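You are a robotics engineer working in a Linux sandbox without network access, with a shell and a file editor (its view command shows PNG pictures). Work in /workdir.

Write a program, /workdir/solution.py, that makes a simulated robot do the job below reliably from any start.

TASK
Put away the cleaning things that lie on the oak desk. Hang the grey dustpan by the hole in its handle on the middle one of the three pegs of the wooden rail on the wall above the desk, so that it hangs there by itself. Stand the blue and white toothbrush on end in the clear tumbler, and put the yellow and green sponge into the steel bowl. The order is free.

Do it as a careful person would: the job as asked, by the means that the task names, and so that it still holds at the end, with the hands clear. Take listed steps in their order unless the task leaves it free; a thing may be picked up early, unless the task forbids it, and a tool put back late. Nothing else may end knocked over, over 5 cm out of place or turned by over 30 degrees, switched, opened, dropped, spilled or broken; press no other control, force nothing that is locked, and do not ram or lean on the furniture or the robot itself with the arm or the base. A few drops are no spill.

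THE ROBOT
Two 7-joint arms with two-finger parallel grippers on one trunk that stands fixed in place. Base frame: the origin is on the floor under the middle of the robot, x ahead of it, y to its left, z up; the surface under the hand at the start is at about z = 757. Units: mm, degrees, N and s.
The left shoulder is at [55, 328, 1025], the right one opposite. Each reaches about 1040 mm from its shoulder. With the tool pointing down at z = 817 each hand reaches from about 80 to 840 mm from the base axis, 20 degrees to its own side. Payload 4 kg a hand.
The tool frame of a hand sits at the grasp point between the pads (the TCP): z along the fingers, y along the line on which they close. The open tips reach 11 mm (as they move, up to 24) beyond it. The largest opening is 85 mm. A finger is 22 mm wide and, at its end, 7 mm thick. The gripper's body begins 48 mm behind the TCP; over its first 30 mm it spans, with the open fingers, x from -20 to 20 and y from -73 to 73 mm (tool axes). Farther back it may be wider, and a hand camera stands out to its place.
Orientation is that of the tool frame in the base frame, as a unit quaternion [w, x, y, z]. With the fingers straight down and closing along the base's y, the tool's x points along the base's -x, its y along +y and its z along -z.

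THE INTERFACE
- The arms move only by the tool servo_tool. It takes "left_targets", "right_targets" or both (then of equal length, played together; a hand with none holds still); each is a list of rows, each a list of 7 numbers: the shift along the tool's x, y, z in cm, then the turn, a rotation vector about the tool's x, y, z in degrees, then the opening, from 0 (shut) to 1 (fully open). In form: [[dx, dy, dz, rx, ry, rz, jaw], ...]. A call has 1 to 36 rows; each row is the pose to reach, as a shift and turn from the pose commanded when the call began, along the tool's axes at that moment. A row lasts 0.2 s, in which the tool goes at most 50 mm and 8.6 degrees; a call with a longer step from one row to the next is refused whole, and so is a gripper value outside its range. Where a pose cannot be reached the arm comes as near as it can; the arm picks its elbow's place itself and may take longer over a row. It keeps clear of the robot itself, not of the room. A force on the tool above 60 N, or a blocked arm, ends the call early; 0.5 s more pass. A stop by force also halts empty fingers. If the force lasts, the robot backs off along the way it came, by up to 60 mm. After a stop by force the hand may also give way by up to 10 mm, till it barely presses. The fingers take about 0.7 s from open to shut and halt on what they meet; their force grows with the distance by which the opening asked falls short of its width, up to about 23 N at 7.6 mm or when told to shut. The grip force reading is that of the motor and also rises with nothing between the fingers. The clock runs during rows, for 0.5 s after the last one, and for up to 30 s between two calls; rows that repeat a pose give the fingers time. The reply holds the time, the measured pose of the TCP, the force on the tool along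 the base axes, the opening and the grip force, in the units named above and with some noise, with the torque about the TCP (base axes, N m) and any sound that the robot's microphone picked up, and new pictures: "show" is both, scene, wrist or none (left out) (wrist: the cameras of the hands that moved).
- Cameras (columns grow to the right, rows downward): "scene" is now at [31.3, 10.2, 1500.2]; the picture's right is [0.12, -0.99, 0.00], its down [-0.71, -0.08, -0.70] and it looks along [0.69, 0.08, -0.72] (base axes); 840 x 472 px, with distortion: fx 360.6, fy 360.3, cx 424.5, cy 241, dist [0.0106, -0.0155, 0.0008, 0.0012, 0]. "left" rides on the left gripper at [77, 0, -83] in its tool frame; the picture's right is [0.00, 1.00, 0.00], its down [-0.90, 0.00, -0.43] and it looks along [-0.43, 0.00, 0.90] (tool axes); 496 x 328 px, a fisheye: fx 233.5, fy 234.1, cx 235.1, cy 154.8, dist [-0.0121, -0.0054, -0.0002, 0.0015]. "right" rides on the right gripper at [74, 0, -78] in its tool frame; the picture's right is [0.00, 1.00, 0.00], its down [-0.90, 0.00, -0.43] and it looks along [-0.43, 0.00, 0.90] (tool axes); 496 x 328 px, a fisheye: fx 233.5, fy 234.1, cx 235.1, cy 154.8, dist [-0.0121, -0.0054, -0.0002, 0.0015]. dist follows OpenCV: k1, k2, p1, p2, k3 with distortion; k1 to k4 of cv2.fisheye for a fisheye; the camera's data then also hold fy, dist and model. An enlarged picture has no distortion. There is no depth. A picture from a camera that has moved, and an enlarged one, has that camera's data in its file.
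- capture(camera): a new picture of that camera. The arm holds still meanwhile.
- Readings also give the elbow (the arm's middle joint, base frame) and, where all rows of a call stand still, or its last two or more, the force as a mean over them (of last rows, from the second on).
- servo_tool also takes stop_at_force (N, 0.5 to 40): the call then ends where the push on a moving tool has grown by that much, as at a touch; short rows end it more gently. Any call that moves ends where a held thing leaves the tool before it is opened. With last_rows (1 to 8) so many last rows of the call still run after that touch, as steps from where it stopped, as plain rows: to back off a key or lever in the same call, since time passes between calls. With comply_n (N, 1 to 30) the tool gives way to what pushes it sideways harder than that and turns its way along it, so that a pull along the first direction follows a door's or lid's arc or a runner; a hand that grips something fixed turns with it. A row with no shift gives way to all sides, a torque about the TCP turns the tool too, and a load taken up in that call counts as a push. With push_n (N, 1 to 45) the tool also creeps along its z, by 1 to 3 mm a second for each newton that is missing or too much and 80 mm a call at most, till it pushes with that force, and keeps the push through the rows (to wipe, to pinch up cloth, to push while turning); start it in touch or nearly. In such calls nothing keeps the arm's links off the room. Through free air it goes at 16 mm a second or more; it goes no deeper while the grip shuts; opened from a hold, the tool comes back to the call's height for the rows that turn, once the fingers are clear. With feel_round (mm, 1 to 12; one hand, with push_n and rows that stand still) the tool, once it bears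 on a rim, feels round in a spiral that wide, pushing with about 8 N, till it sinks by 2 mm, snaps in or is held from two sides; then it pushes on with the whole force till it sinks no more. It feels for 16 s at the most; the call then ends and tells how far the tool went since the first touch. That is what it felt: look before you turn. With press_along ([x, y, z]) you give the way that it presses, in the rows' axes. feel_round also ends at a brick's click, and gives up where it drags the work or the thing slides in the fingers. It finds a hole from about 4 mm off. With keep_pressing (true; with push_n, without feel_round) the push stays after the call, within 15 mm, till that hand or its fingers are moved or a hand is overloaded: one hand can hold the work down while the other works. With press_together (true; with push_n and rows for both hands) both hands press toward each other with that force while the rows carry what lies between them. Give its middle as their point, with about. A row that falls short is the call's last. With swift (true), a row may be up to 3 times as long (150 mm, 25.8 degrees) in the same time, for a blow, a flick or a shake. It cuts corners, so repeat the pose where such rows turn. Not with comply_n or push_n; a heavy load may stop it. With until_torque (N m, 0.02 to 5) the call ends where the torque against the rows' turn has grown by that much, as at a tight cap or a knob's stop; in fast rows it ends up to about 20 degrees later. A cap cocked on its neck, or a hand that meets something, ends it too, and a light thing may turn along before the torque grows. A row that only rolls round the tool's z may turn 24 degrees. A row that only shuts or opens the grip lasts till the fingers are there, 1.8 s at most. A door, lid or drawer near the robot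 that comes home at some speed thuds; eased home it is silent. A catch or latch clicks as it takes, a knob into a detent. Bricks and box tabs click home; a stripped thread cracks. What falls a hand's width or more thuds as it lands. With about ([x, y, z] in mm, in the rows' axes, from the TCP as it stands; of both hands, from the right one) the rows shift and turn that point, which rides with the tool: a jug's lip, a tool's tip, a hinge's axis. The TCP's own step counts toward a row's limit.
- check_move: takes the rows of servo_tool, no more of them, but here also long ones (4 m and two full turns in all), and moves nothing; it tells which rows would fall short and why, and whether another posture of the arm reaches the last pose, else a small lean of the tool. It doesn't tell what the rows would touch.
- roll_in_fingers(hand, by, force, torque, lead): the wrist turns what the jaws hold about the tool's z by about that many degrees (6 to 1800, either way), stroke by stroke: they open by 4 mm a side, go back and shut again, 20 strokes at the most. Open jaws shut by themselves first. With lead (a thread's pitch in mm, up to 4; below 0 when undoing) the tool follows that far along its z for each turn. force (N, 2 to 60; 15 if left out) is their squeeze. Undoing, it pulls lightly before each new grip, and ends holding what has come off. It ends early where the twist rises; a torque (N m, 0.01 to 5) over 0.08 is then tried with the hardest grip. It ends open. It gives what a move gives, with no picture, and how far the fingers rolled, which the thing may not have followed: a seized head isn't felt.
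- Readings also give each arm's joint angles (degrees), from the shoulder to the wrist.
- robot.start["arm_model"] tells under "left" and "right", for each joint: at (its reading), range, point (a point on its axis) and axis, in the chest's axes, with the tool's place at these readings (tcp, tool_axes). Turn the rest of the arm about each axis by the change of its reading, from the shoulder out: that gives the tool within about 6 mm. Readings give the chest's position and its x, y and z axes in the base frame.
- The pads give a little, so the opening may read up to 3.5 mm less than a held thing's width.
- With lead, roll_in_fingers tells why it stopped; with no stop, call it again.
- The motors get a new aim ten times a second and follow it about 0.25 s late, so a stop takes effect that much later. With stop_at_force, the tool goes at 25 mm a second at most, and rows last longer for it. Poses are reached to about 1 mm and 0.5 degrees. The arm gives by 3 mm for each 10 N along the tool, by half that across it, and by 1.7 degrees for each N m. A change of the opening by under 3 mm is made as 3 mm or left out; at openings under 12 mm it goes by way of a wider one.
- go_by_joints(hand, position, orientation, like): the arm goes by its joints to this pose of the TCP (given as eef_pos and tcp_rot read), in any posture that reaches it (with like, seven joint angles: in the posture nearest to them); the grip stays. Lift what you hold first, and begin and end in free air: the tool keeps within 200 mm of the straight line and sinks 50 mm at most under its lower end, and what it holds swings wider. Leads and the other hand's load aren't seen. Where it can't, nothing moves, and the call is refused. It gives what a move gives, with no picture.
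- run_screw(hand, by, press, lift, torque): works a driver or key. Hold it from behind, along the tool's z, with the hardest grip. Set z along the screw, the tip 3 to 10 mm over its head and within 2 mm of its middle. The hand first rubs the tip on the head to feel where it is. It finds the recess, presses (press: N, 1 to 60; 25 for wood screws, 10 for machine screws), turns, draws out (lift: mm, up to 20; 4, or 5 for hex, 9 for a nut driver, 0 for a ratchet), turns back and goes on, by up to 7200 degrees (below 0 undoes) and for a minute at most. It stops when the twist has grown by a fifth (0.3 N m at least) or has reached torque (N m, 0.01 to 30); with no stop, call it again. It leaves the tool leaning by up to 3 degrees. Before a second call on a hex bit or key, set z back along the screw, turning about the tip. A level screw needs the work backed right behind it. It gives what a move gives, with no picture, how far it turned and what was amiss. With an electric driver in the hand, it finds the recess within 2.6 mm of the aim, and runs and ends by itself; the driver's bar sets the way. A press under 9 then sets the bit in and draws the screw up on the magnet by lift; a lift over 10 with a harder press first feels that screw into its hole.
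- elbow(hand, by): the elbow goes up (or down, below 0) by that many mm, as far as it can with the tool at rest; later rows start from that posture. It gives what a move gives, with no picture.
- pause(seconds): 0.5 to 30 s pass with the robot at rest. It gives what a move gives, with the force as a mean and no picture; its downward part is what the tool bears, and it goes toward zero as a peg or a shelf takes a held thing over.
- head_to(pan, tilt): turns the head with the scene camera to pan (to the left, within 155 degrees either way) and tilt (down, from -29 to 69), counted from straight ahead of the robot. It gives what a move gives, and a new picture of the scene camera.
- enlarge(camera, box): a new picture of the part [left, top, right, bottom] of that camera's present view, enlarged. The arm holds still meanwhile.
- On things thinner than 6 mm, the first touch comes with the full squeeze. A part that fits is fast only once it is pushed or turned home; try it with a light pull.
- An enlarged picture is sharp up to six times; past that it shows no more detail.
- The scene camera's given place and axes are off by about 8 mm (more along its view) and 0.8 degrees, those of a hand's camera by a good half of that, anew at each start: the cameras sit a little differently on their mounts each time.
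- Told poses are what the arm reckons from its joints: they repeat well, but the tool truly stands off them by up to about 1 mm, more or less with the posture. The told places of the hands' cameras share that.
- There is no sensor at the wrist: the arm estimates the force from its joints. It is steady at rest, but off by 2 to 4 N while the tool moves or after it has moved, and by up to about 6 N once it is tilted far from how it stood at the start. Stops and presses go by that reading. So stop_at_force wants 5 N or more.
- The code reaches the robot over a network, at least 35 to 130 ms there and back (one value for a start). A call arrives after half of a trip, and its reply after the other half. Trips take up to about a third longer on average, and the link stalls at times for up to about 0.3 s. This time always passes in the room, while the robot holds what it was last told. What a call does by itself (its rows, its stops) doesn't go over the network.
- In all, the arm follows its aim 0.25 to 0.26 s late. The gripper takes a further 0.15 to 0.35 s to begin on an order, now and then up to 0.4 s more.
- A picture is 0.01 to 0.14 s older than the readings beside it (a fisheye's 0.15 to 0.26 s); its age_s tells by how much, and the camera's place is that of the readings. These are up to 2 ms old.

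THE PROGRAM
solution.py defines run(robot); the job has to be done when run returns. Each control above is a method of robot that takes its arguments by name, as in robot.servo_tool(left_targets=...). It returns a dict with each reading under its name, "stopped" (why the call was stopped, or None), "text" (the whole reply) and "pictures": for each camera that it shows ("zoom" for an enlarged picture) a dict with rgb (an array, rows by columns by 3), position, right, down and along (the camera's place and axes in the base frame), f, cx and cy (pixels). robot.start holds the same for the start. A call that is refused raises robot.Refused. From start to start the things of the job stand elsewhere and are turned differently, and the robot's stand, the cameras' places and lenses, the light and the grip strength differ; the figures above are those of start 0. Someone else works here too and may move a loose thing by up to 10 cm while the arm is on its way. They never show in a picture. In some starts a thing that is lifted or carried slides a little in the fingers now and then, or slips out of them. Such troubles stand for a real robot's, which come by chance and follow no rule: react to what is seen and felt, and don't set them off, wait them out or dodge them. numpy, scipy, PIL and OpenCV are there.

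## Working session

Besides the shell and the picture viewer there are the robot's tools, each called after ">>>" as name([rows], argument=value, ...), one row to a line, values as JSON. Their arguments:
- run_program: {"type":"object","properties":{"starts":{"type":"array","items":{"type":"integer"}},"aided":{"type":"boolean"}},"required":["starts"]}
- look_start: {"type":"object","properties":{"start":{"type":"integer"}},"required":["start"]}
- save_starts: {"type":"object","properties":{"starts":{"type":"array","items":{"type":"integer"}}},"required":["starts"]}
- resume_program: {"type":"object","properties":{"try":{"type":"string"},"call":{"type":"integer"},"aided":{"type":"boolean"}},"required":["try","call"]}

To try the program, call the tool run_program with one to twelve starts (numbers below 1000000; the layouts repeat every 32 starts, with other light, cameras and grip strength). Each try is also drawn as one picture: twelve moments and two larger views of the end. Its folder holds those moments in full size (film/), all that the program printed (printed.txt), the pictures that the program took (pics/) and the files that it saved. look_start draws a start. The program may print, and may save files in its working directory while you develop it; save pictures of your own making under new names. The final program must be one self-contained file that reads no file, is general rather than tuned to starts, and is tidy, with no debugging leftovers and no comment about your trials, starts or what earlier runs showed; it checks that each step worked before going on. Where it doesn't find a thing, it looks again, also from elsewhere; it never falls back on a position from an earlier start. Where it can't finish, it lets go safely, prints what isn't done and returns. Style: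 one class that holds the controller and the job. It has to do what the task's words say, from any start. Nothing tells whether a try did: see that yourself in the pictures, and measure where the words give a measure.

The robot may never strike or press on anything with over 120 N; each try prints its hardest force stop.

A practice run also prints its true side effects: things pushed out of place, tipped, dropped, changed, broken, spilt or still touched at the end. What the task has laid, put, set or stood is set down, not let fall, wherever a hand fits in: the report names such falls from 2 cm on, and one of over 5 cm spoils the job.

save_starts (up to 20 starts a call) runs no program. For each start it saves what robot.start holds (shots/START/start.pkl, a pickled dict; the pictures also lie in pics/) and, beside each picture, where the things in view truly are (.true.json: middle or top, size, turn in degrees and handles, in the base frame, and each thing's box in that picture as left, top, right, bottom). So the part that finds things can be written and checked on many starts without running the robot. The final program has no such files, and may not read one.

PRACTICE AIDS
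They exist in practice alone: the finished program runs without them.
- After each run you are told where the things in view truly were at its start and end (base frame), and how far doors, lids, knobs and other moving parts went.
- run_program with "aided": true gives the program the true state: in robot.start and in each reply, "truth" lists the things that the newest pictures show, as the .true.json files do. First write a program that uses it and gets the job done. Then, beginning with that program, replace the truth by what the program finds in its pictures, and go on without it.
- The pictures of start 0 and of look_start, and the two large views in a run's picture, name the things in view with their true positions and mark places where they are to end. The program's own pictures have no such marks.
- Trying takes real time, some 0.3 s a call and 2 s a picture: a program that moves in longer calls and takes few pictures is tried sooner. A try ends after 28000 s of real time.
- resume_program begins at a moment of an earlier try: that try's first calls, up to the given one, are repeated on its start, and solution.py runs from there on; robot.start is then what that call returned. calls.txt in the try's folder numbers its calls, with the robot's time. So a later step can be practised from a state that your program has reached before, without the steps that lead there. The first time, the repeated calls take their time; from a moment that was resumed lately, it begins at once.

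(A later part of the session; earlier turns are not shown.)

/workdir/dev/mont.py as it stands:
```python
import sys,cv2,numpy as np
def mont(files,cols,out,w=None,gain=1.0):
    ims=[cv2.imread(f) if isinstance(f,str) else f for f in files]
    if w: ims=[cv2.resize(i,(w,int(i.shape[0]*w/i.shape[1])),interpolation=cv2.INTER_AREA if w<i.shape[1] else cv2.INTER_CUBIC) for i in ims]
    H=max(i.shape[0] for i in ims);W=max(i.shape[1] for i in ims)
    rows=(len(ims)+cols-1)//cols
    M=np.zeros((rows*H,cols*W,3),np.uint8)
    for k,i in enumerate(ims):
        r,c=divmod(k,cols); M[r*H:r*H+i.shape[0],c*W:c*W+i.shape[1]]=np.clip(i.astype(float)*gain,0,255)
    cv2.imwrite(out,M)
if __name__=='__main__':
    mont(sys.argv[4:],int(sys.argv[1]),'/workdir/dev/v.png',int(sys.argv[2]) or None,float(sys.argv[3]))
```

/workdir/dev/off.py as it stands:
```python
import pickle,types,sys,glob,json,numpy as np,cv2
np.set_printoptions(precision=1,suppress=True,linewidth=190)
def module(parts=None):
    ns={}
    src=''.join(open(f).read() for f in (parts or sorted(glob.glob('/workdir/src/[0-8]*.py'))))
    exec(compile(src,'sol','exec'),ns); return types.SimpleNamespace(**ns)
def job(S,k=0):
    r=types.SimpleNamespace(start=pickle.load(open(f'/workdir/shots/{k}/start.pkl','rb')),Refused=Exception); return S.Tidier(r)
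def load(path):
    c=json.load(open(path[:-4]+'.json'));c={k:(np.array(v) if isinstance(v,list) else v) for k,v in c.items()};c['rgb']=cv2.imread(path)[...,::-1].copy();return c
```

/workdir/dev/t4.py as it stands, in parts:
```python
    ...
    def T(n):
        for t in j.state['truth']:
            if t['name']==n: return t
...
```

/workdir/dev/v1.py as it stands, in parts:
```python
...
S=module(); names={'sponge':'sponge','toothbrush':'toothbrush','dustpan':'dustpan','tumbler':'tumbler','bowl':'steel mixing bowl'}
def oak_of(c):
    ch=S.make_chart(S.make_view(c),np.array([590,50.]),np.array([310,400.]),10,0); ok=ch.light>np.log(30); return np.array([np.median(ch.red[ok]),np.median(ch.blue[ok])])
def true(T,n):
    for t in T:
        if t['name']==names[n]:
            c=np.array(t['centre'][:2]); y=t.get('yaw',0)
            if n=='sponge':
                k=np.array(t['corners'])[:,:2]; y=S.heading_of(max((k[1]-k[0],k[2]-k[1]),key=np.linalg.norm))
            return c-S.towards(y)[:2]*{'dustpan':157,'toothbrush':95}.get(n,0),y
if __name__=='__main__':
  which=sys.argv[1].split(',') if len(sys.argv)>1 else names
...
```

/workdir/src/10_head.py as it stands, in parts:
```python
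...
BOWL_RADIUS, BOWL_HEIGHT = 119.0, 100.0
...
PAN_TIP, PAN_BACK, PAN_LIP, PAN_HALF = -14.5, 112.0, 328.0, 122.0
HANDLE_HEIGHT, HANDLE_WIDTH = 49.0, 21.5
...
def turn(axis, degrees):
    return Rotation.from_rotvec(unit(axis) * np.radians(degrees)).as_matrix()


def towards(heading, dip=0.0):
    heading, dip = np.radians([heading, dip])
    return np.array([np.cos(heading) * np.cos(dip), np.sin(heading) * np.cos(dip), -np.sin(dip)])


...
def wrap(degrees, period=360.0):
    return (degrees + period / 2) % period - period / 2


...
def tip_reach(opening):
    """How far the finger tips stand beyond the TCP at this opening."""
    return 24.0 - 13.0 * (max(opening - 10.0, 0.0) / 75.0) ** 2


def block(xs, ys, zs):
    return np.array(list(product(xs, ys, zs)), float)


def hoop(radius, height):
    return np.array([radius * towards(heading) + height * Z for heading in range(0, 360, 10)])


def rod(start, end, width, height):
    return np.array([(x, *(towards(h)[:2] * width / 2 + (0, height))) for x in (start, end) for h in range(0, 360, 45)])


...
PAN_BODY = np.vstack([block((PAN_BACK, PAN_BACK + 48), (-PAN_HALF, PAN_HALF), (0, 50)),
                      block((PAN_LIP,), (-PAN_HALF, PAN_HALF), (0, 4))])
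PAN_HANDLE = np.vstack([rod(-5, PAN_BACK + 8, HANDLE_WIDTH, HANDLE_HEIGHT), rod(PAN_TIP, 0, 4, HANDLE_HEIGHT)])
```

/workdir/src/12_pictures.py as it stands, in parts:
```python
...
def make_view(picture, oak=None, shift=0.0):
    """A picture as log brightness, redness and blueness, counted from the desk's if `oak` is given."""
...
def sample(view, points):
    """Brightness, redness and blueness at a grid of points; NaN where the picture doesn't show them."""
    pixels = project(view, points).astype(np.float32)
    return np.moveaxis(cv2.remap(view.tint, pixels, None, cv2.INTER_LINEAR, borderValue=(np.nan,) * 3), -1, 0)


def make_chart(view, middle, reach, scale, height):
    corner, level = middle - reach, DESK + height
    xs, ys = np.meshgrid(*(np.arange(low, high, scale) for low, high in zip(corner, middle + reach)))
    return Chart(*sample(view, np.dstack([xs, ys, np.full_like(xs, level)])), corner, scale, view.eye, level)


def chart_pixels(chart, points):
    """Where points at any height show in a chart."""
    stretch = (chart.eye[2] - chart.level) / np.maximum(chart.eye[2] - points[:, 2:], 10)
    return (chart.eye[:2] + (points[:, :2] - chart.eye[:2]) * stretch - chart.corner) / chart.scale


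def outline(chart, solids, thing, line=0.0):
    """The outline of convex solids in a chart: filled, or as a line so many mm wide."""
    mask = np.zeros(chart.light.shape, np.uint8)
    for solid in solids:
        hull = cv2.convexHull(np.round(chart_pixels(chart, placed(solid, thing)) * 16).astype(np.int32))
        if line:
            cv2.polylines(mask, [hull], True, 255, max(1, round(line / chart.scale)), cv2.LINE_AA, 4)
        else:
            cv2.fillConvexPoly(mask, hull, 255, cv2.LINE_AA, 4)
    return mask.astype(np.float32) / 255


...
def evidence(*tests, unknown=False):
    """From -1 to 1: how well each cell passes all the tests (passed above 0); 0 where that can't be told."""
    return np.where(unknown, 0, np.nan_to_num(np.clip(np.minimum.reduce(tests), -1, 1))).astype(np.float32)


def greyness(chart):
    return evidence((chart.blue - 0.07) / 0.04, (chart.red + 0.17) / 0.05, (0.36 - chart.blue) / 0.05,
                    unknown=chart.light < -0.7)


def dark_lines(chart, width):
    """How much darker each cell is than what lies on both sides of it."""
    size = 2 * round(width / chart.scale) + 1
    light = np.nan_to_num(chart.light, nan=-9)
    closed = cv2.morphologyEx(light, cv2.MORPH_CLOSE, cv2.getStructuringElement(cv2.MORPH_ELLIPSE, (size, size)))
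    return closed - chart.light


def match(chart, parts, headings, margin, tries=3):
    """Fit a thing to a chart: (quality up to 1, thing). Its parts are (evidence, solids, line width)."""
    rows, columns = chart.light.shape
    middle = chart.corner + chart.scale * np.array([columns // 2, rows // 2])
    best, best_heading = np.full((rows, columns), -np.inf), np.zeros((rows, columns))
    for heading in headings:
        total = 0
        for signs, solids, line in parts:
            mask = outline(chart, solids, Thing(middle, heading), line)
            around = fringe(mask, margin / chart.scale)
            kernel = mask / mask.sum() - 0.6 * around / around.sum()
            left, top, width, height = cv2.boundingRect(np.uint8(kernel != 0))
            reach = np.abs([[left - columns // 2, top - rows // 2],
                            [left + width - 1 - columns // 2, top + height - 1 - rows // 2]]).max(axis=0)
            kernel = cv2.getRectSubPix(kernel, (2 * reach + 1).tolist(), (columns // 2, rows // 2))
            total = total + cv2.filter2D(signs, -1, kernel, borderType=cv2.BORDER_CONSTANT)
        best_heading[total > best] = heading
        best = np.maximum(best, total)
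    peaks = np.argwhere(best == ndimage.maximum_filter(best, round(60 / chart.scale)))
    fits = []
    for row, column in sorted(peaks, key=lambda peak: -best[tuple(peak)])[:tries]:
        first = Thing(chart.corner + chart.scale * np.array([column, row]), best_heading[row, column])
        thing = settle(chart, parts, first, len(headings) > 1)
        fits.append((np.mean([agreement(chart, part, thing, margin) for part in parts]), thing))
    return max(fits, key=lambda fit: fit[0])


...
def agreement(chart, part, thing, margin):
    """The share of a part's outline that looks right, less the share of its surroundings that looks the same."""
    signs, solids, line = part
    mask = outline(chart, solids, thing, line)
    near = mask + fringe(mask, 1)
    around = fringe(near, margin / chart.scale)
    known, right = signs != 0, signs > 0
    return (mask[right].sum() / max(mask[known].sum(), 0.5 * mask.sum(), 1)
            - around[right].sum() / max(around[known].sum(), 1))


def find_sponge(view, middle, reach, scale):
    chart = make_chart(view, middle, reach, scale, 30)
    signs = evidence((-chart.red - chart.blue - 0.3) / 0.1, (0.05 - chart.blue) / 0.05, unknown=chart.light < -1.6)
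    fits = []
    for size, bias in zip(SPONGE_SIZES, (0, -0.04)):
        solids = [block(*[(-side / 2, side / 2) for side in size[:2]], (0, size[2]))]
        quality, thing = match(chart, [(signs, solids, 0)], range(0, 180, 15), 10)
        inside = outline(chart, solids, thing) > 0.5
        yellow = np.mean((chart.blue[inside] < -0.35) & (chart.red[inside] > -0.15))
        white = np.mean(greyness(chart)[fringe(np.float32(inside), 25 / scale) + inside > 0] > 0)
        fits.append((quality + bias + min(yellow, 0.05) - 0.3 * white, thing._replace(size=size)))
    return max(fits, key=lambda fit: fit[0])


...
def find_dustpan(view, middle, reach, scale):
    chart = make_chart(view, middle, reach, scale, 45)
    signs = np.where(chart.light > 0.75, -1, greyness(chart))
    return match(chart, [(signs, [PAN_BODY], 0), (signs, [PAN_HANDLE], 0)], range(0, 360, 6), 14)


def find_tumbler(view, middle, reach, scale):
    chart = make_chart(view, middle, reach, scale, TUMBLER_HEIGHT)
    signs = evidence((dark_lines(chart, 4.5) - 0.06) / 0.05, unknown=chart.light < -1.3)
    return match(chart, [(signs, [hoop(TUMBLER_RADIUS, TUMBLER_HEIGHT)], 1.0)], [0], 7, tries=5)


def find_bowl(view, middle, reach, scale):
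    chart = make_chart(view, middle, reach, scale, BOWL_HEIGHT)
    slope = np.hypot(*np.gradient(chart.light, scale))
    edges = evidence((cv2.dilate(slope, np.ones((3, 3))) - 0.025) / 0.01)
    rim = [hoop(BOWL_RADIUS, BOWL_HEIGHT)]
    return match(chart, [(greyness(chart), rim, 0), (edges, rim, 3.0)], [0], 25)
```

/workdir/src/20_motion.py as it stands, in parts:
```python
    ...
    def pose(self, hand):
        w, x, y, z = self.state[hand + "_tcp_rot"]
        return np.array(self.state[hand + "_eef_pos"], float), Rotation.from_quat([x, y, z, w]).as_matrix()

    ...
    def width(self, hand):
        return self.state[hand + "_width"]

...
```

```bash
cd /workdir/dev; cat ../src/[0-8]*.py | sed -n 288,291p; cat > v2.py <<'EOF'
from v1 import *
res={}
for k in range(0,32,2):
    c=load(f'../shots/{k}/pics/000_scene.png'); T=json.load(open(f'../shots/{k}/pics/000_scene.true.json')); T=T if isinstance(T,list) else T['things']
    for n in names:
        v=S.make_view(c,oak_of(c)); l,t,r,b=[int(x) for x in [t for t in T if t['name']==names[n]][0]['box']]; v.tint[max(t-3,0):b+3,max(l-3,0):r+3]=0
        q,t=getattr(S,'find_'+n)(v,S.DESK_MIDDLE,S.DESK_REACH,{'tumbler':1.5,'toothbrush':2.5}.get(n,3.)); res.setdefault(n,[]).append('%.2f(%d,%d)'%(q,*t.xy))
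for n in res: print(n,*res[n])
EOF
python3 v2.py; cat > v3.py <<'EOF'
from v1 import *
import os
def go(run,items):
    for f,n,xy,y in items:
        p=f'../runs/{run}/pics/'; c=load(p+f+'.png'); v=S.make_view(c,oak_of(load(p+'000_'+f[4:]+'.png')))
        xy=np.array(xy,float)-S.towards(y)[:2]*{'dustpan':157,'toothbrush':95}.get(n,0)
        t0=time.time(); q,t=getattr(S,'find_'+n)(v,xy+S.towards(y)[:2]*{'dustpan':100,'toothbrush':95}.get(n,0),np.array([1,1.])*{'dustpan':260,'bowl':260}.get(n,200),{'bowl':2,'dustpan':1.5}.get(n,1))
        print(run,f,n,'%.2f'%q,t.xy-xy,'%.1f'%S.wrap(t.heading-y),t.size,'%.1fs'%(time.time()-t0))
go('009_start6',[('008_left','toothbrush',(450,450),-49),('016_left','toothbrush',(450,450),-49),('043_right','sponge',(452,152),107.6),('049_right','sponge',(452,152),107.6),('053_right','sponge',(452,152),107.6),('059_right','bowl',(400,-230),0),('036_left','tumbler',(501,-46),0),('056_right','tumbler',(501,-46),0),('065_right','bowl',(400,-230),0)])
go('008_start2',[(f,'toothbrush',(384,370),-106) for f in('006_left','015_left','018_left')])
go('011_start7',[(f,'dustpan',(642,100),0) for f in('022_right','028_right','031_right')])
EOF
python3 v3.py
```

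```text
    chart = make_chart(view, middle, reach, scale, BOWL_HEIGHT)
    slope = np.hypot(*np.gradient(chart.light, scale))
    edges = evidence((cv2.dilate(slope, np.ones((3, 3))) - 0.025) / 0.01)
    rim = [hoop(BOWL_RADIUS, BOWL_HEIGHT)]
sponge 0.34(589,-638) 0.42(297,-417) 0.60(623,-619) 0.56(701,-610) 0.40(617,-607) 0.32(342,-512) 0.41(361,-401) 0.42(599,-611) 0.40(292,-418) 0.42(308,-432) 0.58(649,-625) 0.32(344,-511) 0.46(340,-499) 0.35(358,-511) 0.43(288,-456) 0.44(285,-470)
toothbrush 0.35(203,-278) 0.09(770,667) 0.07(882,611) 0.41(216,509) 0.04(867,672) 0.11(752,645) 0.22(217,-185) 0.43(838,699) 0.08(555,764) 0.44(198,363) 0.29(931,712) 0.09(170,-294) 0.27(209,502) 0.30(189,418) 0.10(808,619) 0.06(819,615)
dustpan 0.44(472,-468) 0.49(474,-435) 0.51(463,-459) 0.47(516,-453) 0.49(472,-451) 0.50(513,-512) 0.43(529,-409) 0.49(463,-458) 0.51(464,-406) 0.51(485,-450) 0.51(478,-463) 0.50(515,-512) 0.47(512,-524) 0.48(527,-512) 0.48(453,-476) 0.51(450,-495)
tumbler 0.51(629,-287) 0.49(611,-244) 0.50(608,-267) 0.51(660,-267) 0.50(623,-265) 0.50(654,-321) 0.50(674,-224) 0.50(605,-271) 0.49(600,-247) 0.47(624,-258) 0.49(623,-269) 0.49(656,-318) 0.48(648,-310) 0.50(669,-319) 0.50(614,-286) 0.46(594,-292)
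bowl 0.55(614,173) 0.51(593,200) 0.51(597,180) 0.54(647,189) 0.54(606,191) 0.52(633,131) 0.53(654,233) 0.49(584,174) 0.52(647,531) 0.47(597,186) 0.51(602,179) 0.50(629,131) 0.50(620,134) 0.53(642,137) 0.54(603,165) 0.46(575,138)
009_start6 008_left toothbrush 0.80 [2.4 3.3] -0.4 None 1.5s
009_start6 016_left toothbrush 0.72 [2.1 3.1] -0.4 None 1.5s
009_start6 043_right sponge 1.01 [-1.  0.] 0.6 (90.0, 60.0, 32.0) 0.4s
009_start6 049_right sponge 0.99 [ 0.3 -3. ] 0.6 (90.0, 60.0, 32.0) 0.4s
009_start6 053_right sponge 0.93 [ 1.3 -1. ] -0.9 (90.0, 60.0, 32.0) 0.4s
009_start6 059_right bowl 0.46 [-4.  2.] 0.0 None 0.1s
009_start6 036_left tumbler 0.33 [  90.5 -114.5] 0.0 None 0.1s
009_start6 056_right tumbler 0.28 [187.  82.] 0.0 None 0.1s
009_start6 065_right bowl 0.52 [183. 268.] 0.0 None 0.1s
008_start2 006_left toothbrush 0.86 [-2.8 -1.9] 0.3 None 1.4s
008_start2 015_left toothbrush 0.85 [-3.  -0.8] 0.3 None 1.5s
008_start2 018_left toothbrush 0.80 [-2.5 -2.5] 0.0 None 1.4s
011_start7 022_right dustpan 0.73 [2.  2.1] -0.4 None 1.2s
011_start7 028_right dustpan 0.50 [4.2 1. ] 0.0 None 1.2s
011_start7 031_right dustpan 0.53 [4.3 2.3] -0.4 None 1.2ssol:290: RuntimeWarning: overflow encountered in divide
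sol:290: RuntimeWarning: overflow encountered in divide
```

```bash
cd /workdir/dev; cat > vis.py <<'EOF'
from v1 import *
from mont import mont
import base
shown=[]
_m=S.match
def spy(chart,parts,headings,margin,tries=3):
    q,t=_m(chart,parts,headings,margin,tries)
    for p in parts:
        im=cv2.cvtColor(np.uint8(127+100*p[0]),cv2.COLOR_GRAY2BGR); m=np.uint8(S.outline(chart,p[1],t,p[2])>0.5); e=cv2.dilate(m,np.ones((3,3)))-m; im[e>0]=(0,0,255)
        cv2.putText(im,'%.2f %.2f'%(q,S.agreement(chart,p,t,margin)),(5,20),0,0.6,(0,255,0),2); shown.append(im)
    return q,t
S.find_bowl.__globals__['match']=spy
def view(path):
    import os
    c=load(path); cam=os.path.basename(path)[4:]; return S.make_view(c,oak_of(load(os.path.dirname(path)+'/000_'+cam)))
def show(cols=4,w=480): mont(shown,cols,'v.png',w)
if __name__=='__main__':
    R=np.array([1,1.])
    for p in ('../shots/30/pics/000_scene.png',):
        S.find_dustpan(view(p),S.DESK_MIDDLE,S.DESK_REACH,3.); S.find_bowl(view(p),S.DESK_MIDDLE,S.DESK_REACH,3.)
    S.find_dustpan(view('../runs/011_start7/pics/022_right.png'),np.array([585,100.]),260*R,1.5)
    S.find_dustpan(view('../runs/011_start7/pics/028_right.png'),np.array([585,100.]),260*R,1.5)
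    S.find_bowl(view('../runs/009_start6/pics/059_right.png'),np.array([400,-230.]),260*R,2)
    S.find_tumbler(view('../runs/009_start6/pics/036_left.png'),np.array([501,-46.]),200*R,1)
    S.find_tumbler(view('../runs/009_start6/pics/056_right.png'),np.array([501,-46.]),200*R,1)
    show()
EOF
python3 vis.py
```

```text
sol:290: RuntimeWarning: overflow encountered in divide
```

View /workdir/dev/v.png

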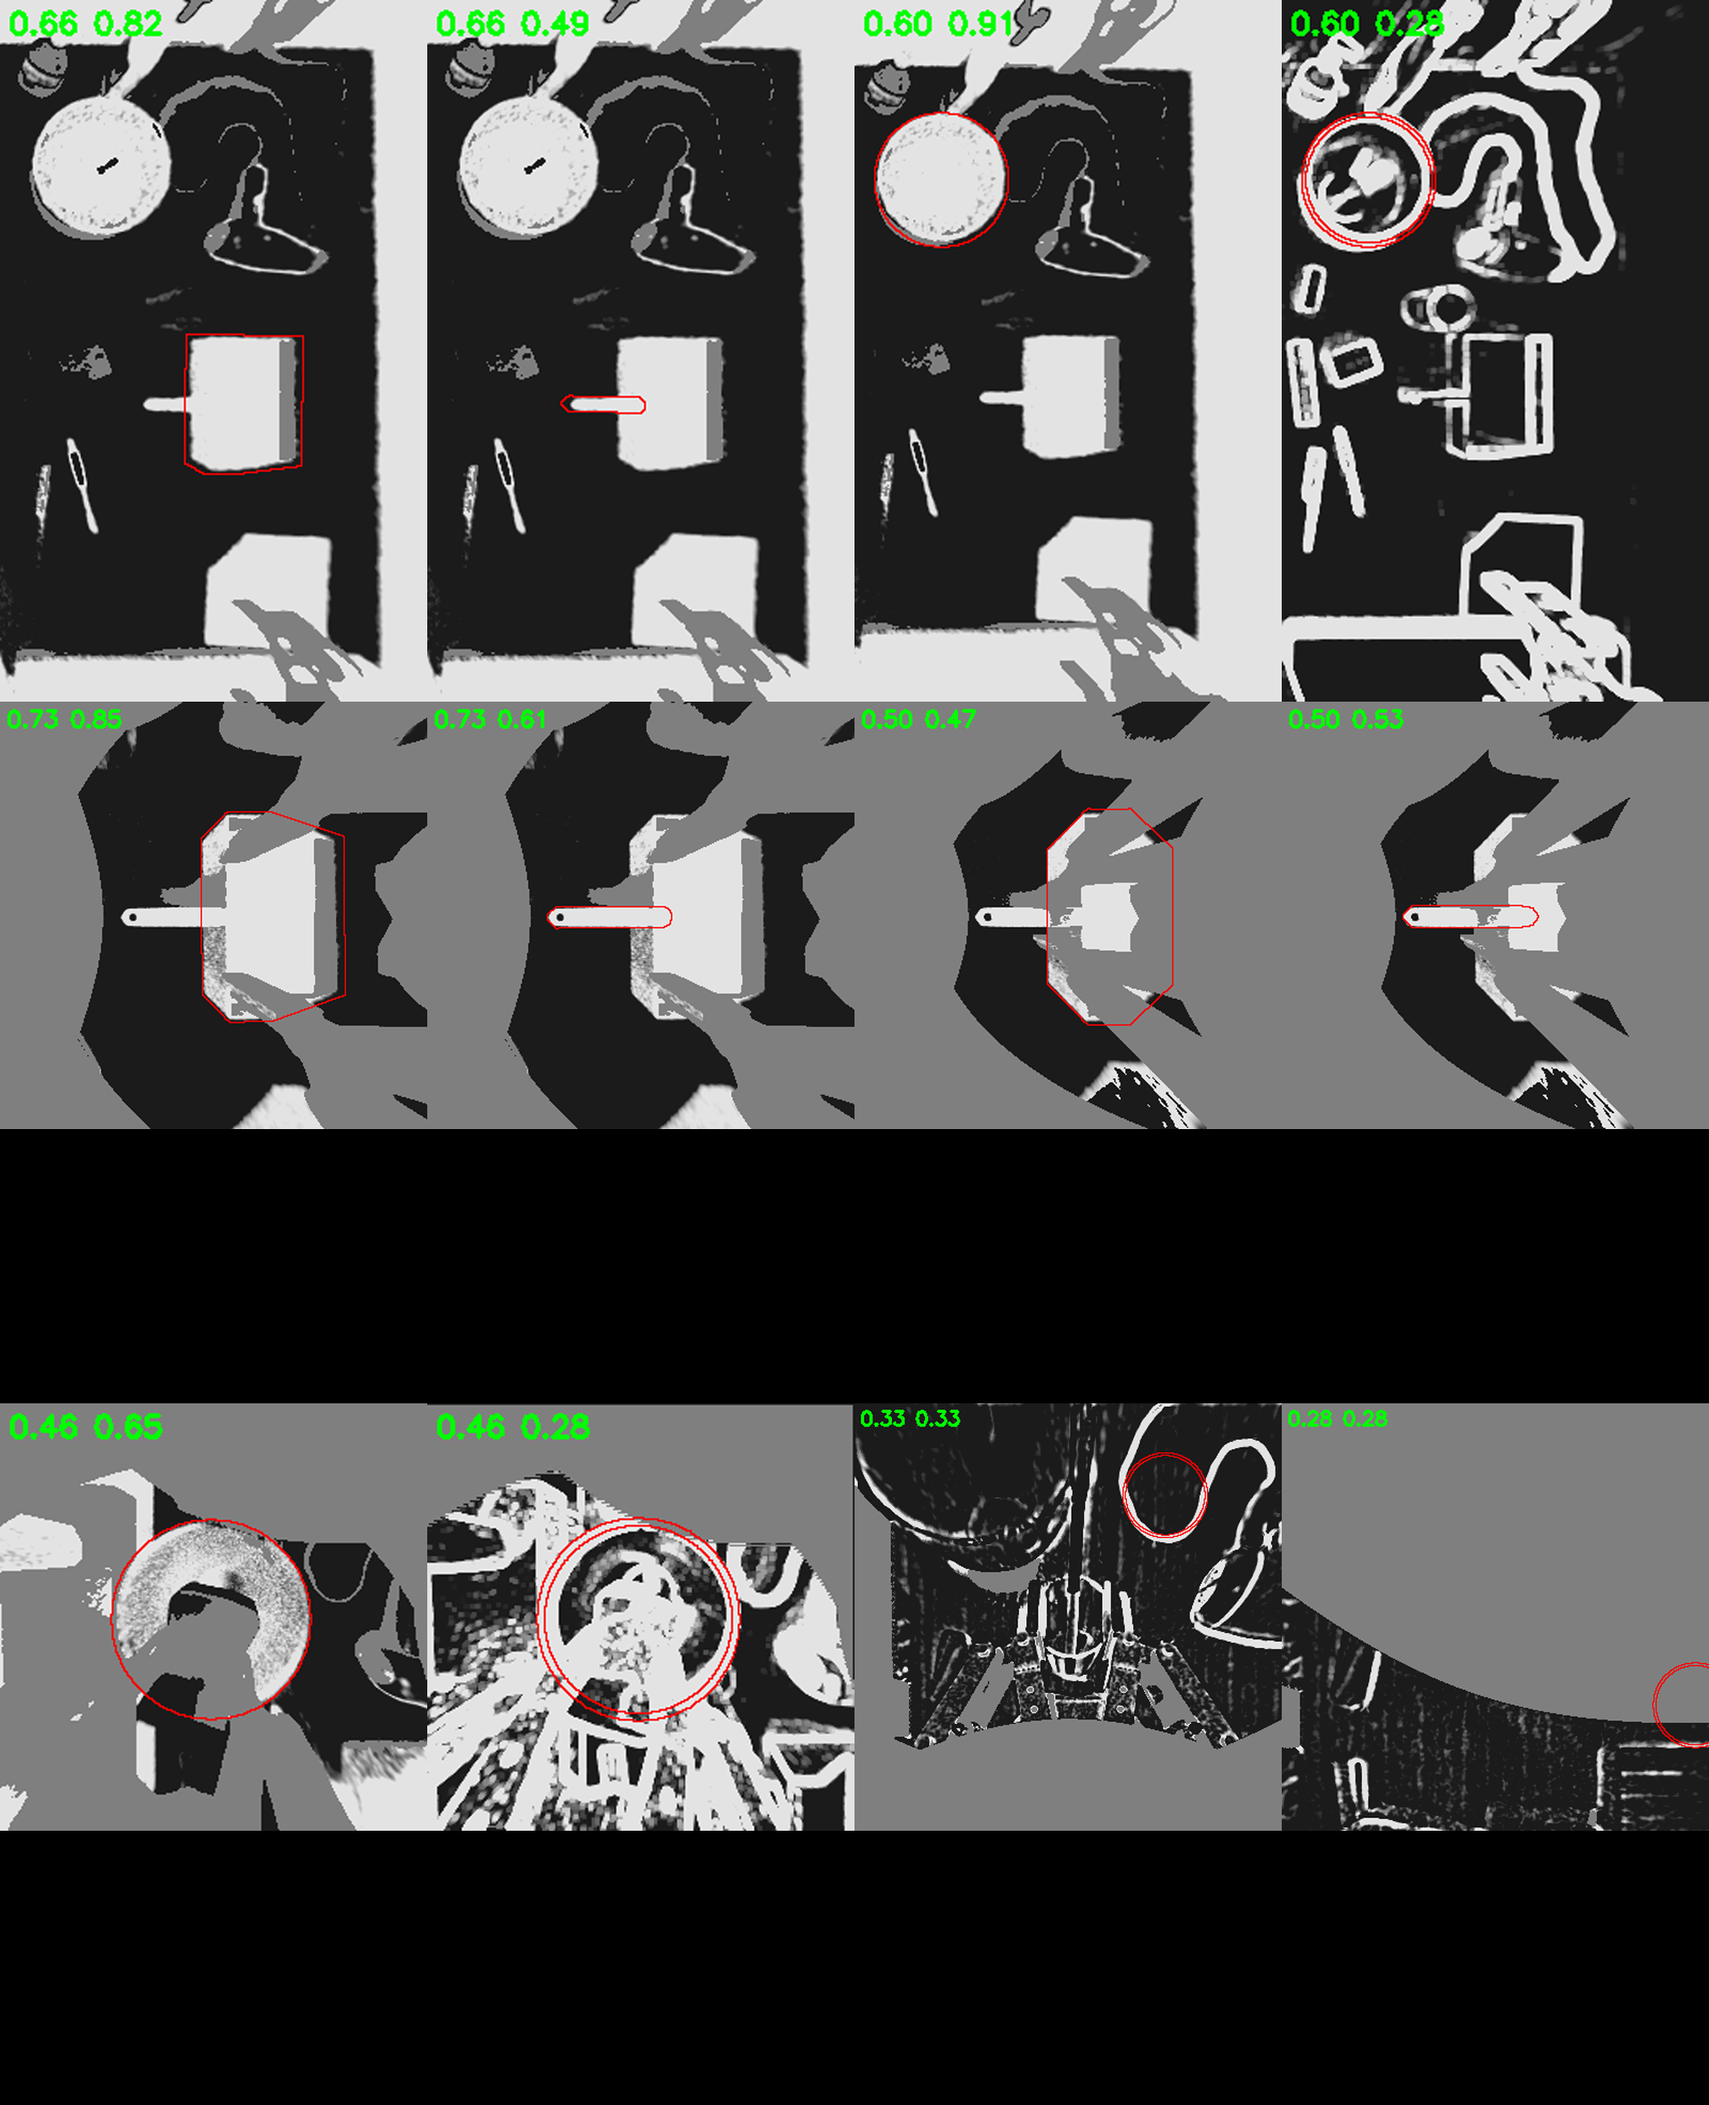

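```bash
cd /workdir; python3 - <<'EOF'
s=open('src/12_pictures.py').read()
a=s.index("def find_bowl"); 
s=s[:a]+'''def find_bowl(view, middle, reach, scale):
    chart = make_chart(view, middle, reach, scale, BOWL_HEIGHT)
    signs = np.where(sponginess(chart) > 0, 0, greyness(chart))
    rim, inner = [hoop(BOWL_RADIUS, BOWL_HEIGHT)], [hoop(BOWL_RADIUS - 5, BOWL_HEIGHT)]
    return match(chart, [(signs, rim, 0)], [0], 10)


'''.replace("    rim, inner = [hoop(BOWL_RADIUS, BOWL_HEIGHT)], [hoop(BOWL_RADIUS - 5, BOWL_HEIGHT)]\n    return match(chart, [(signs, rim, 0)], [0], 10)","    return match(chart, [(signs, [hoop(BOWL_RADIUS, BOWL_HEIGHT)], 0)], [0], 10)")
s=s.replace('''    signs = evidence((-chart.red - chart.blue - 0.3) / 0.1, (0.05 - chart.blue) / 0.05, unknown=chart.light < -1.6)
''','''    signs = sponginess(chart)
''').replace('''def dark_lines(''','''def sponginess(chart):
    return evidence((-chart.red - chart.blue - 0.3) / 0.1, (0.05 - chart.blue) / 0.05, unknown=chart.light < -1.6)


def dark_lines(''')
s=s.replace("cv2.polylines(mask, [hull], True, 255, max(1, round(line / chart.scale)), cv2.LINE_AA, 4)","cv2.polylines(mask, [hull], True, 1, max(1, round(line / chart.scale)), shift=4)").replace("cv2.fillConvexPoly(mask, hull, 255, cv2.LINE_AA, 4)","cv2.fillConvexPoly(mask, hull, 1, shift=4)").replace("    return mask.astype(np.float32) / 255","    return mask").replace("mask = np.zeros(chart.light.shape, np.uint8)","mask = np.zeros(chart.light.shape, np.float32)")
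s=s.replace("        fits.append((np.mean([agreement(chart, part, thing, margin) for part in parts]), thing))","        shares = [agreement(chart, part, thing, margin) for part in parts]\n        fits.append((min(shares[0], np.mean(shares)), thing))")
s=s.replace("[(signs, [PAN_BODY], 0), (signs, [PAN_HANDLE], 0)], range(0, 360, 6), 14)","[(signs, [PAN_BODY], 0), (signs, [PAN_HANDLE], 0)], range(0, 360, 6), 12)")
open('src/12_pictures.py','w').write(s)
s=open('src/10_head.py').read()
s=s.replace("rod(-5, PAN_BACK + 8, HANDLE_WIDTH","rod(-5, PAN_BACK - 35, HANDLE_WIDTH")
open('src/10_head.py','w').write(s)
EOF
cd dev; python3 v1.py | awk -F'|' '{for(i=2;i<=6;i++){split($i,a," "); q[i]=q[i]" "a[2]; if(a[3]>26||a[3]<-26||a[4]>24||a[4]<-24||a[5]>3||a[5]<-3) print "BIG",$1,$i}} END{for(i=2;i<=6;i++) print q[i]}'; python3 v2.py | sed 's/([^)]*)//g'; python3 v3.py
python3 - <<'EOF'
import cv2
from mont import mont
ims=[cv2.imread(f'../shots/{k}/pics/000_{c}.png')[170:250,120:360] for k in range(0,32,2) for c in('left','right')]
mont(ims,4,'v.png',480,1.5)
EOF
```

```text
BIG 30   dus 0.76  -27    5    0 0.8s 
 1.03 1.03 0.98 1.02 0.99 0.98 1.01 0.99 0.99 1.00 1.00 1.04 1.01 0.99 0.97 0.99 0.99 0.99 0.99 0.98 0.96 0.98 0.99 1.01 1.01 1.03 1.03 1.00 1.01 0.92 0.94 1.00
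 0.85 0.83 0.87 0.90 0.77 0.85 0.88 0.81 0.89 0.84 0.87 0.87 0.86 0.80 0.88 0.78 0.86 0.81 0.87 0.86 0.80 0.83 0.85 0.87 0.88 0.89 0.86 0.80 0.81 0.88 0.84 0.84
 0.81 0.83 0.76 0.78 0.80 0.80 0.79 0.80 0.82 0.81 0.76 0.75 0.77 0.80 0.75 0.77 0.73 0.73 0.76 0.75 0.76 0.77 0.79 0.83 0.78 0.78 0.78 0.78 0.81 0.82 0.76 0.76
 0.84 0.83 0.87 0.87 0.82 0.85 0.84 0.85 0.84 0.78 0.80 0.82 0.82 0.84 0.87 0.83 0.86 0.85 0.86 0.77 0.84 0.84 0.86 0.83 0.86 0.86 0.79 0.81 0.86 0.72 0.88 0.86
 0.90 0.94 0.95 0.92 0.96 0.95 0.94 0.93 0.98 0.87 0.96 0.95 0.93 0.98 0.97 0.95 0.94 0.93 0.96 0.92 0.95 0.96 0.96 0.95 0.94 0.94 0.91 0.95 0.94 0.99 0.92 0.94
sponge 0.30 0.41 0.63 0.56 0.41 0.33 0.39 0.44 0.40 0.40 0.60 0.35 0.33 0.34 0.43 0.43
toothbrush 0.00 0.00 0.00 0.00 0.00 0.00 0.00 0.00 0.00 0.03 0.00 0.00 0.00 0.00 0.00 0.00
dustpan 0.43 0.48 0.49 0.51 0.55 0.51 0.49 0.45 0.58 0.49 0.49 0.51 0.50 0.48 0.55 0.56
tumbler 0.50 0.50 0.50 0.49 0.49 0.50 0.48 0.51 0.51 0.47 0.49 0.48 0.49 0.49 0.49 0.48
bowl 0.73 0.75 0.74 0.73 0.74 0.75 0.72 0.74 0.73 0.75 0.74 0.73 0.74 0.74 0.74 0.74
009_start6 008_left toothbrush 0.81 [2.3 2.1] -0.1 None 1.3s
009_start6 016_left toothbrush 0.73 [2.2 3.5] -0.4 None 1.3s
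009_start6 043_right sponge 1.01 [-1.  0.] -0.3 (90.0, 60.0, 32.0) 0.3s
009_start6 049_right sponge 1.00 [ 0.3 -3. ] 0.3 (90.0, 60.0, 32.0) 0.4s
009_start6 053_right sponge 0.93 [ 0.5 -0.1] -0.3 (90.0, 60.0, 32.0) 0.3s
009_start6 059_right bowl 0.77 [236. 270.] 0.0 None 0.0s
009_start6 036_left tumbler 0.33 [  90.5 -115. ] 0.0 None 0.0s
009_start6 056_right tumbler 0.29 [131.5 183. ] 0.0 None 0.0s
009_start6 065_right bowl 0.83 [197. 270.] 0.0 None 0.0s
008_start2 006_left toothbrush 0.87 [-2.3 -2. ] 0.0 None 1.3s
008_start2 015_left toothbrush 0.87 [-3.  -0.8] 0.3 None 1.3s
008_start2 018_left toothbrush 0.81 [-2.9 -3.1] 0.3 None 1.2s
011_start7 022_right dustpan 0.84 [0.5 1. ] 0.0 None 1.1s
011_start7 028_right dustpan 0.47 [3.5 1. ] 0.0 None 1.0s
011_start7 031_right dustpan 0.45 [3.5 1. ] 0.0 None 1.0s
```

View /workdir/dev/v.png

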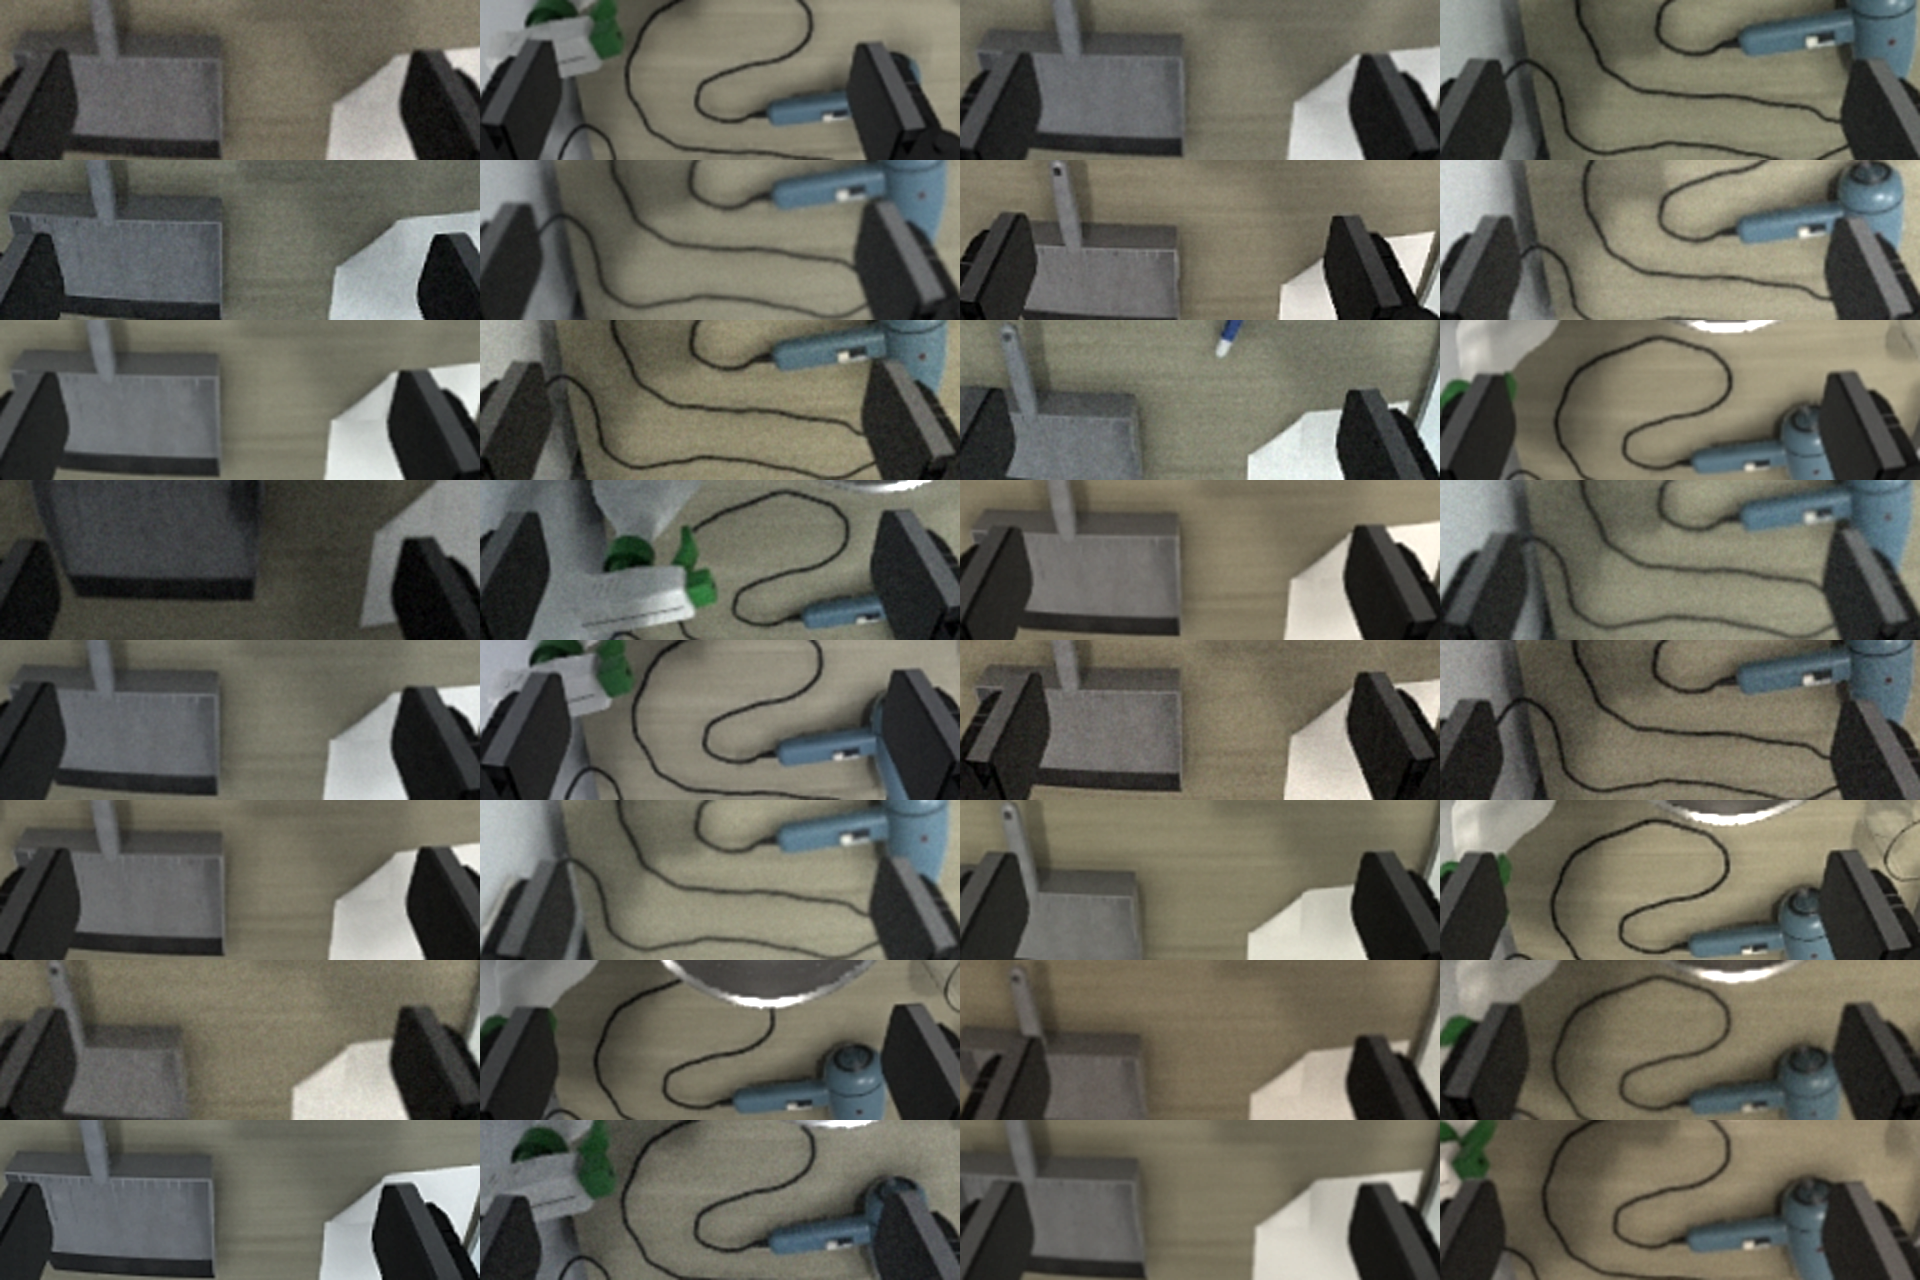

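```bash
cd /workdir; python3 - <<'EOF'
s=open('src/12_pictures.py').read()
s=s.replace('''    return (mask[right].sum() / max(mask[known].sum(), 0.5 * mask.sum(), 1)
''','''    whole = outline(chart, solids, thing._replace(xy=chart_middle(chart)), line).sum()
    return (mask[right].sum() / max(mask[known].sum(), 0.5 * whole)
''').replace('''def chart_pixels(''','''def chart_middle(chart):
    return chart.corner + chart.scale * (np.array(chart.light.shape[::-1]) // 2)


def chart_pixels(''').replace('''    middle = chart.corner + chart.scale * np.array([columns // 2, rows // 2])
''','').replace("Thing(middle, heading), line)","Thing(chart_middle(chart), heading), line)")
s+='''def mount_error(view, pose, opening):
    """How far a hand camera sits off its told place, in the tool's axes, from the edges of the open pads."""
    half, tip = opening / 2, tip_reach(opening)
    edges = ([((x, half, tip), (0, -0.7, 0.7)) for x in np.linspace(-9, 9, 8)]
             + [((-11, half, tip - back), (-0.9, -0.5, 0)) for back in np.linspace(3, 22, 8)]
             + [((11, half + out, tip), (0.7, 0, 0.7)) for out in np.linspace(1, 6, 6)])
    points, outward = np.moveaxis(np.vstack([edges, np.multiply(edges, (1, -1, 1))]), 1, 0)
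    error = np.zeros(3)
    for step, reach in ((1.0, 12), (0.25, 5)):
        trials = error + step * block(*[range(-reach, reach + 1)] * 3)
        outside, inside = (sample(view, pose[0] + (points + side * outward - trials[:, None]) @ pose[1].T)[0]
                           for side in (1, -1))
        error = trials[np.argmax(np.clip(np.nan_to_num(outside - inside), -0.2, 0.6).mean(axis=1))]
    return error


'''
open('src/12_pictures.py','w').write(s)
EOF
cd dev; cat > v4.py <<'EOF'
from v1 import *
import os
MOUNT={}
def pose_of(c,hand):
    # tool pose from the camera's told data and the start's
    d=os.path.dirname(c['path']); k=int(d.split('start')[-1].split('/')[0])%32 if 'runs' in d else int(d.split('/')[-2])
    j=job(S,k); p,R=j.pose(hand); c0=j.state['pictures'][hand]; A0=np.array([c0[n] for n in('right','down','along')]).T; A=np.array([c[n] for n in('right','down','along')]).T
    Q=A@A0.T@R; return c['position']-Q@(R.T@(np.array(c0['position'])-p)),Q
def ld(p): c=load(p); c['path']=p; return c
if __name__=='__main__':
  E={'left':[],'right':[]}
  for k in range(32):
    for h in E:
        j=job(S,k); t0=time.time(); E[h].append(S.mount_error(S.make_view(j.state['pictures'][h]),j.pose(h),j.width(h)))
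  print(time.time()-t0)
  for h in E: e=np.array(E[h]); print(h,e.mean(0),e.std(0),np.abs(e).max(0)); print(e.T)
  for run,fs in (('009_start6',['000_left','008_left','000_right','043_right','049_right']),('011_start7',['000_right','008_right','022_right']),('008_start2',['000_left','006_left'])):
    for f in fs:
        c=ld(f'../runs/{run}/pics/{f}.png'); print(run,f,S.mount_error(S.make_view(c),pose_of(c,f[4:]),85.1))
  def go(run,items):
    for f,n,xy,y in items:
        p=f'../runs/{run}/pics/'; c=ld(p+f+'.png'); c0=ld(p+'000_'+f[4:]+'.png'); e=S.mount_error(S.make_view(c0),pose_of(c0,f[4:]),85.2)
        xy=np.array(xy,float)-S.towards(y)[:2]*{'dustpan':157,'toothbrush':95}.get(n,0); out=[]
        for sh in (0,pose_of(c,f[4:])[1]@e):
            v=S.make_view(c,oak_of(c0),sh); q,t=getattr(S,'find_'+n)(v,xy+S.towards(y)[:2]*{'dustpan':100,'toothbrush':95}.get(n,0),np.array([1,1.])*{'dustpan':260,'bowl':260}.get(n,200),{'bowl':2,'dustpan':1.5}.get(n,1))
            out+=['%.2f'%q,(t.xy-xy)@S.turn([0,0,1],y)[:2,:2],'%.1f'%S.wrap(t.heading-y)]
        print(run,f,n,*out)
  go('009_start6',[('008_left','toothbrush',(450,450),-49),('016_left','toothbrush',(450,450),-49),('043_right','sponge',(452,152),107.6),('049_right','sponge',(452,152),107.6),('059_right','bowl',(400,-230),0),('065_right','bowl',(400,-230),0)])
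  go('008_start2',[(f,'toothbrush',(384,370),-106) for f in('006_left','015_left')])
  go('009_start1',[(os.path.basename(f)[:-4],'toothbrush',(490,394),56) for f in sorted(glob.glob('../runs/009_start1/pics/*left.png'))[1:4]])
  go('011_start7',[(f,'dustpan',(642,100),0) for f in('022_right','028_right','031_right')])
EOF
python3 v4.py
```

```text
0.18410634994506836
left [-0.6  0.5  4.1] [4.1 3.3 4.9] [ 9.   6.2 13. ]
[[-2.5  2.5  1.   4.  -0.2 -8.5  7.2  6.2 -2.5  2.5  1.2  0.2 -3.  -2.5 -1.5  6.  -4.5 -3.8 -0.2 -6.  -4.2 -6.  -3.5 -1.  -1.8 -2.2  9.  -1.2 -1.   3.8  0.5 -5.8]
 [-1.5 -3.5 -1.2 -6.2 -5.2 -0.2  3.8  2.   1.  -4.2  4.5  6.   1.2  5.2  0.8  1.   0.8  4.8 -2.2  0.  -4.2 -1.   0.8 -1.  -0.8  4.8 -3.   4.2  5.8  3.5  0.5  1.2]
 [ 5.5  5.   2.2  0.5 13.   7.  -6.8 -9.8  5.5  0.5  8.2  3.8  9.8  7.2  2.8  6.   6.2 -0.5 -6.5  1.8  7.5  4.8  7.   7.2  3.   9.8  0.2  4.8  7.8  4.   5.2 10. ]]
right [0.1 0.  1.7] [3.5 2.7 5. ] [ 7.5  6.  13.2]
[[  7.    4.8  -2.    7.5  -2.5   2.5   2.8   1.5  -2.5  -0.8   2.5   3.2  -6.2  -1.8   3.2  -1.   -3.8   1.2  -1.8  -2.8   6.   -4.2  -1.2  -2.2  -4.2   1.5   0.2   5.5  -3.5  -2.8  -0.2
   -1.5]
 [  2.8  -1.8  -2.    2.8   3.2   6.    0.2  -1.8   2.2  -3.5   2.   -4.8   0.   -0.8  -1.8   3.   -5.    0.2   2.   -1.5  -5.    1.2   2.2  -0.2  -3.2   0.5  -4.    2.2   1.5   1.5   2.
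    0.8]
 [-13.2   2.5   9.5  -4.2   1.8   3.2   0.5   3.8   0.2  -1.2  -0.5  -1.2   3.   -1.   -5.    7.5   0.   -2.5   9.5   5.   -2.2   5.    2.8   3.2   5.5  -2.5  -1.   -4.5  10.8   9.2   5.8
    3.5]]
009_start6 000_left [ 7.2  3.8 -6.8]
009_start6 008_left [ 6.8  3.5 -5.2]
009_start6 000_right [2.8 0.2 0.5]
009_start6 043_right [2.8 0.2 0.2]
009_start6 049_right [3.2 0.2 0.2]
011_start7 000_right [ 1.5 -1.8  3.8]
011_start7 008_right [ 2.2 -1.8  2.8]
011_start7 022_right [ 2.5 -1.5  2. ]
008_start2 000_left [ 1.  -1.2  2. ]
008_start2 006_left [ 1.  -1.   1.5]
009_start6 008_left toothbrush 0.81 [-0.1  3.1] -0.1 0.85 [ 1.3 -0.2] -0.1
009_start6 016_left toothbrush 0.73 [-1.2  3.9] -0.4 0.76 [1.8 0.7] -0.7
009_start6 043_right sponge 1.01 [0.3 1. ] -0.3 1.01 [-2.9  1.1] 1.1
009_start6 049_right sponge 1.00 [-2.9  0.6] 0.3 0.99 [-7.   0.9] 0.3
009_start6 059_right bowl 0.73 [-5.  2.] 0.0 0.72 [-5.  0.] 0.0
009_start6 065_right bowl 0.37 [-4. -1.] 0.0 0.38 [-4. -3.] 0.0
008_start2 006_left toothbrush 0.87 [ 2.6 -1.7] 0.0 0.86 [ 4.2 -0.9] 0.3
008_start2 015_left toothbrush 0.87 [ 1.6 -2.7] 0.3 0.86 [ 4.2 -0.7] 0.0
009_start1 007_left toothbrush 0.87 [-1.8 -3.9] 0.3 0.85 [ 1.7 -0.6] 0.3
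009_start1 009_left toothbrush 0.88 [-0.6 -4.1] 0.3 0.85 [ 1.7 -0.6] 0.3
009_start1 015_left toothbrush 0.77 [-2.7 -6.1] 1.4 0.74 [ 3.2 -2.3] 1.1
011_start7 022_right dustpan 0.84 [0.5 1. ] 0.0 0.80 [-5.5 -0.5] 0.0
011_start7 028_right dustpan 0.47 [3.5 1. ] 0.0 0.44 [0.5 0.2] 0.0
011_start7 031_right dustpan 0.44 [3.5 1. ] 0.0 0.41 [0.5 0.2] -0.4
```

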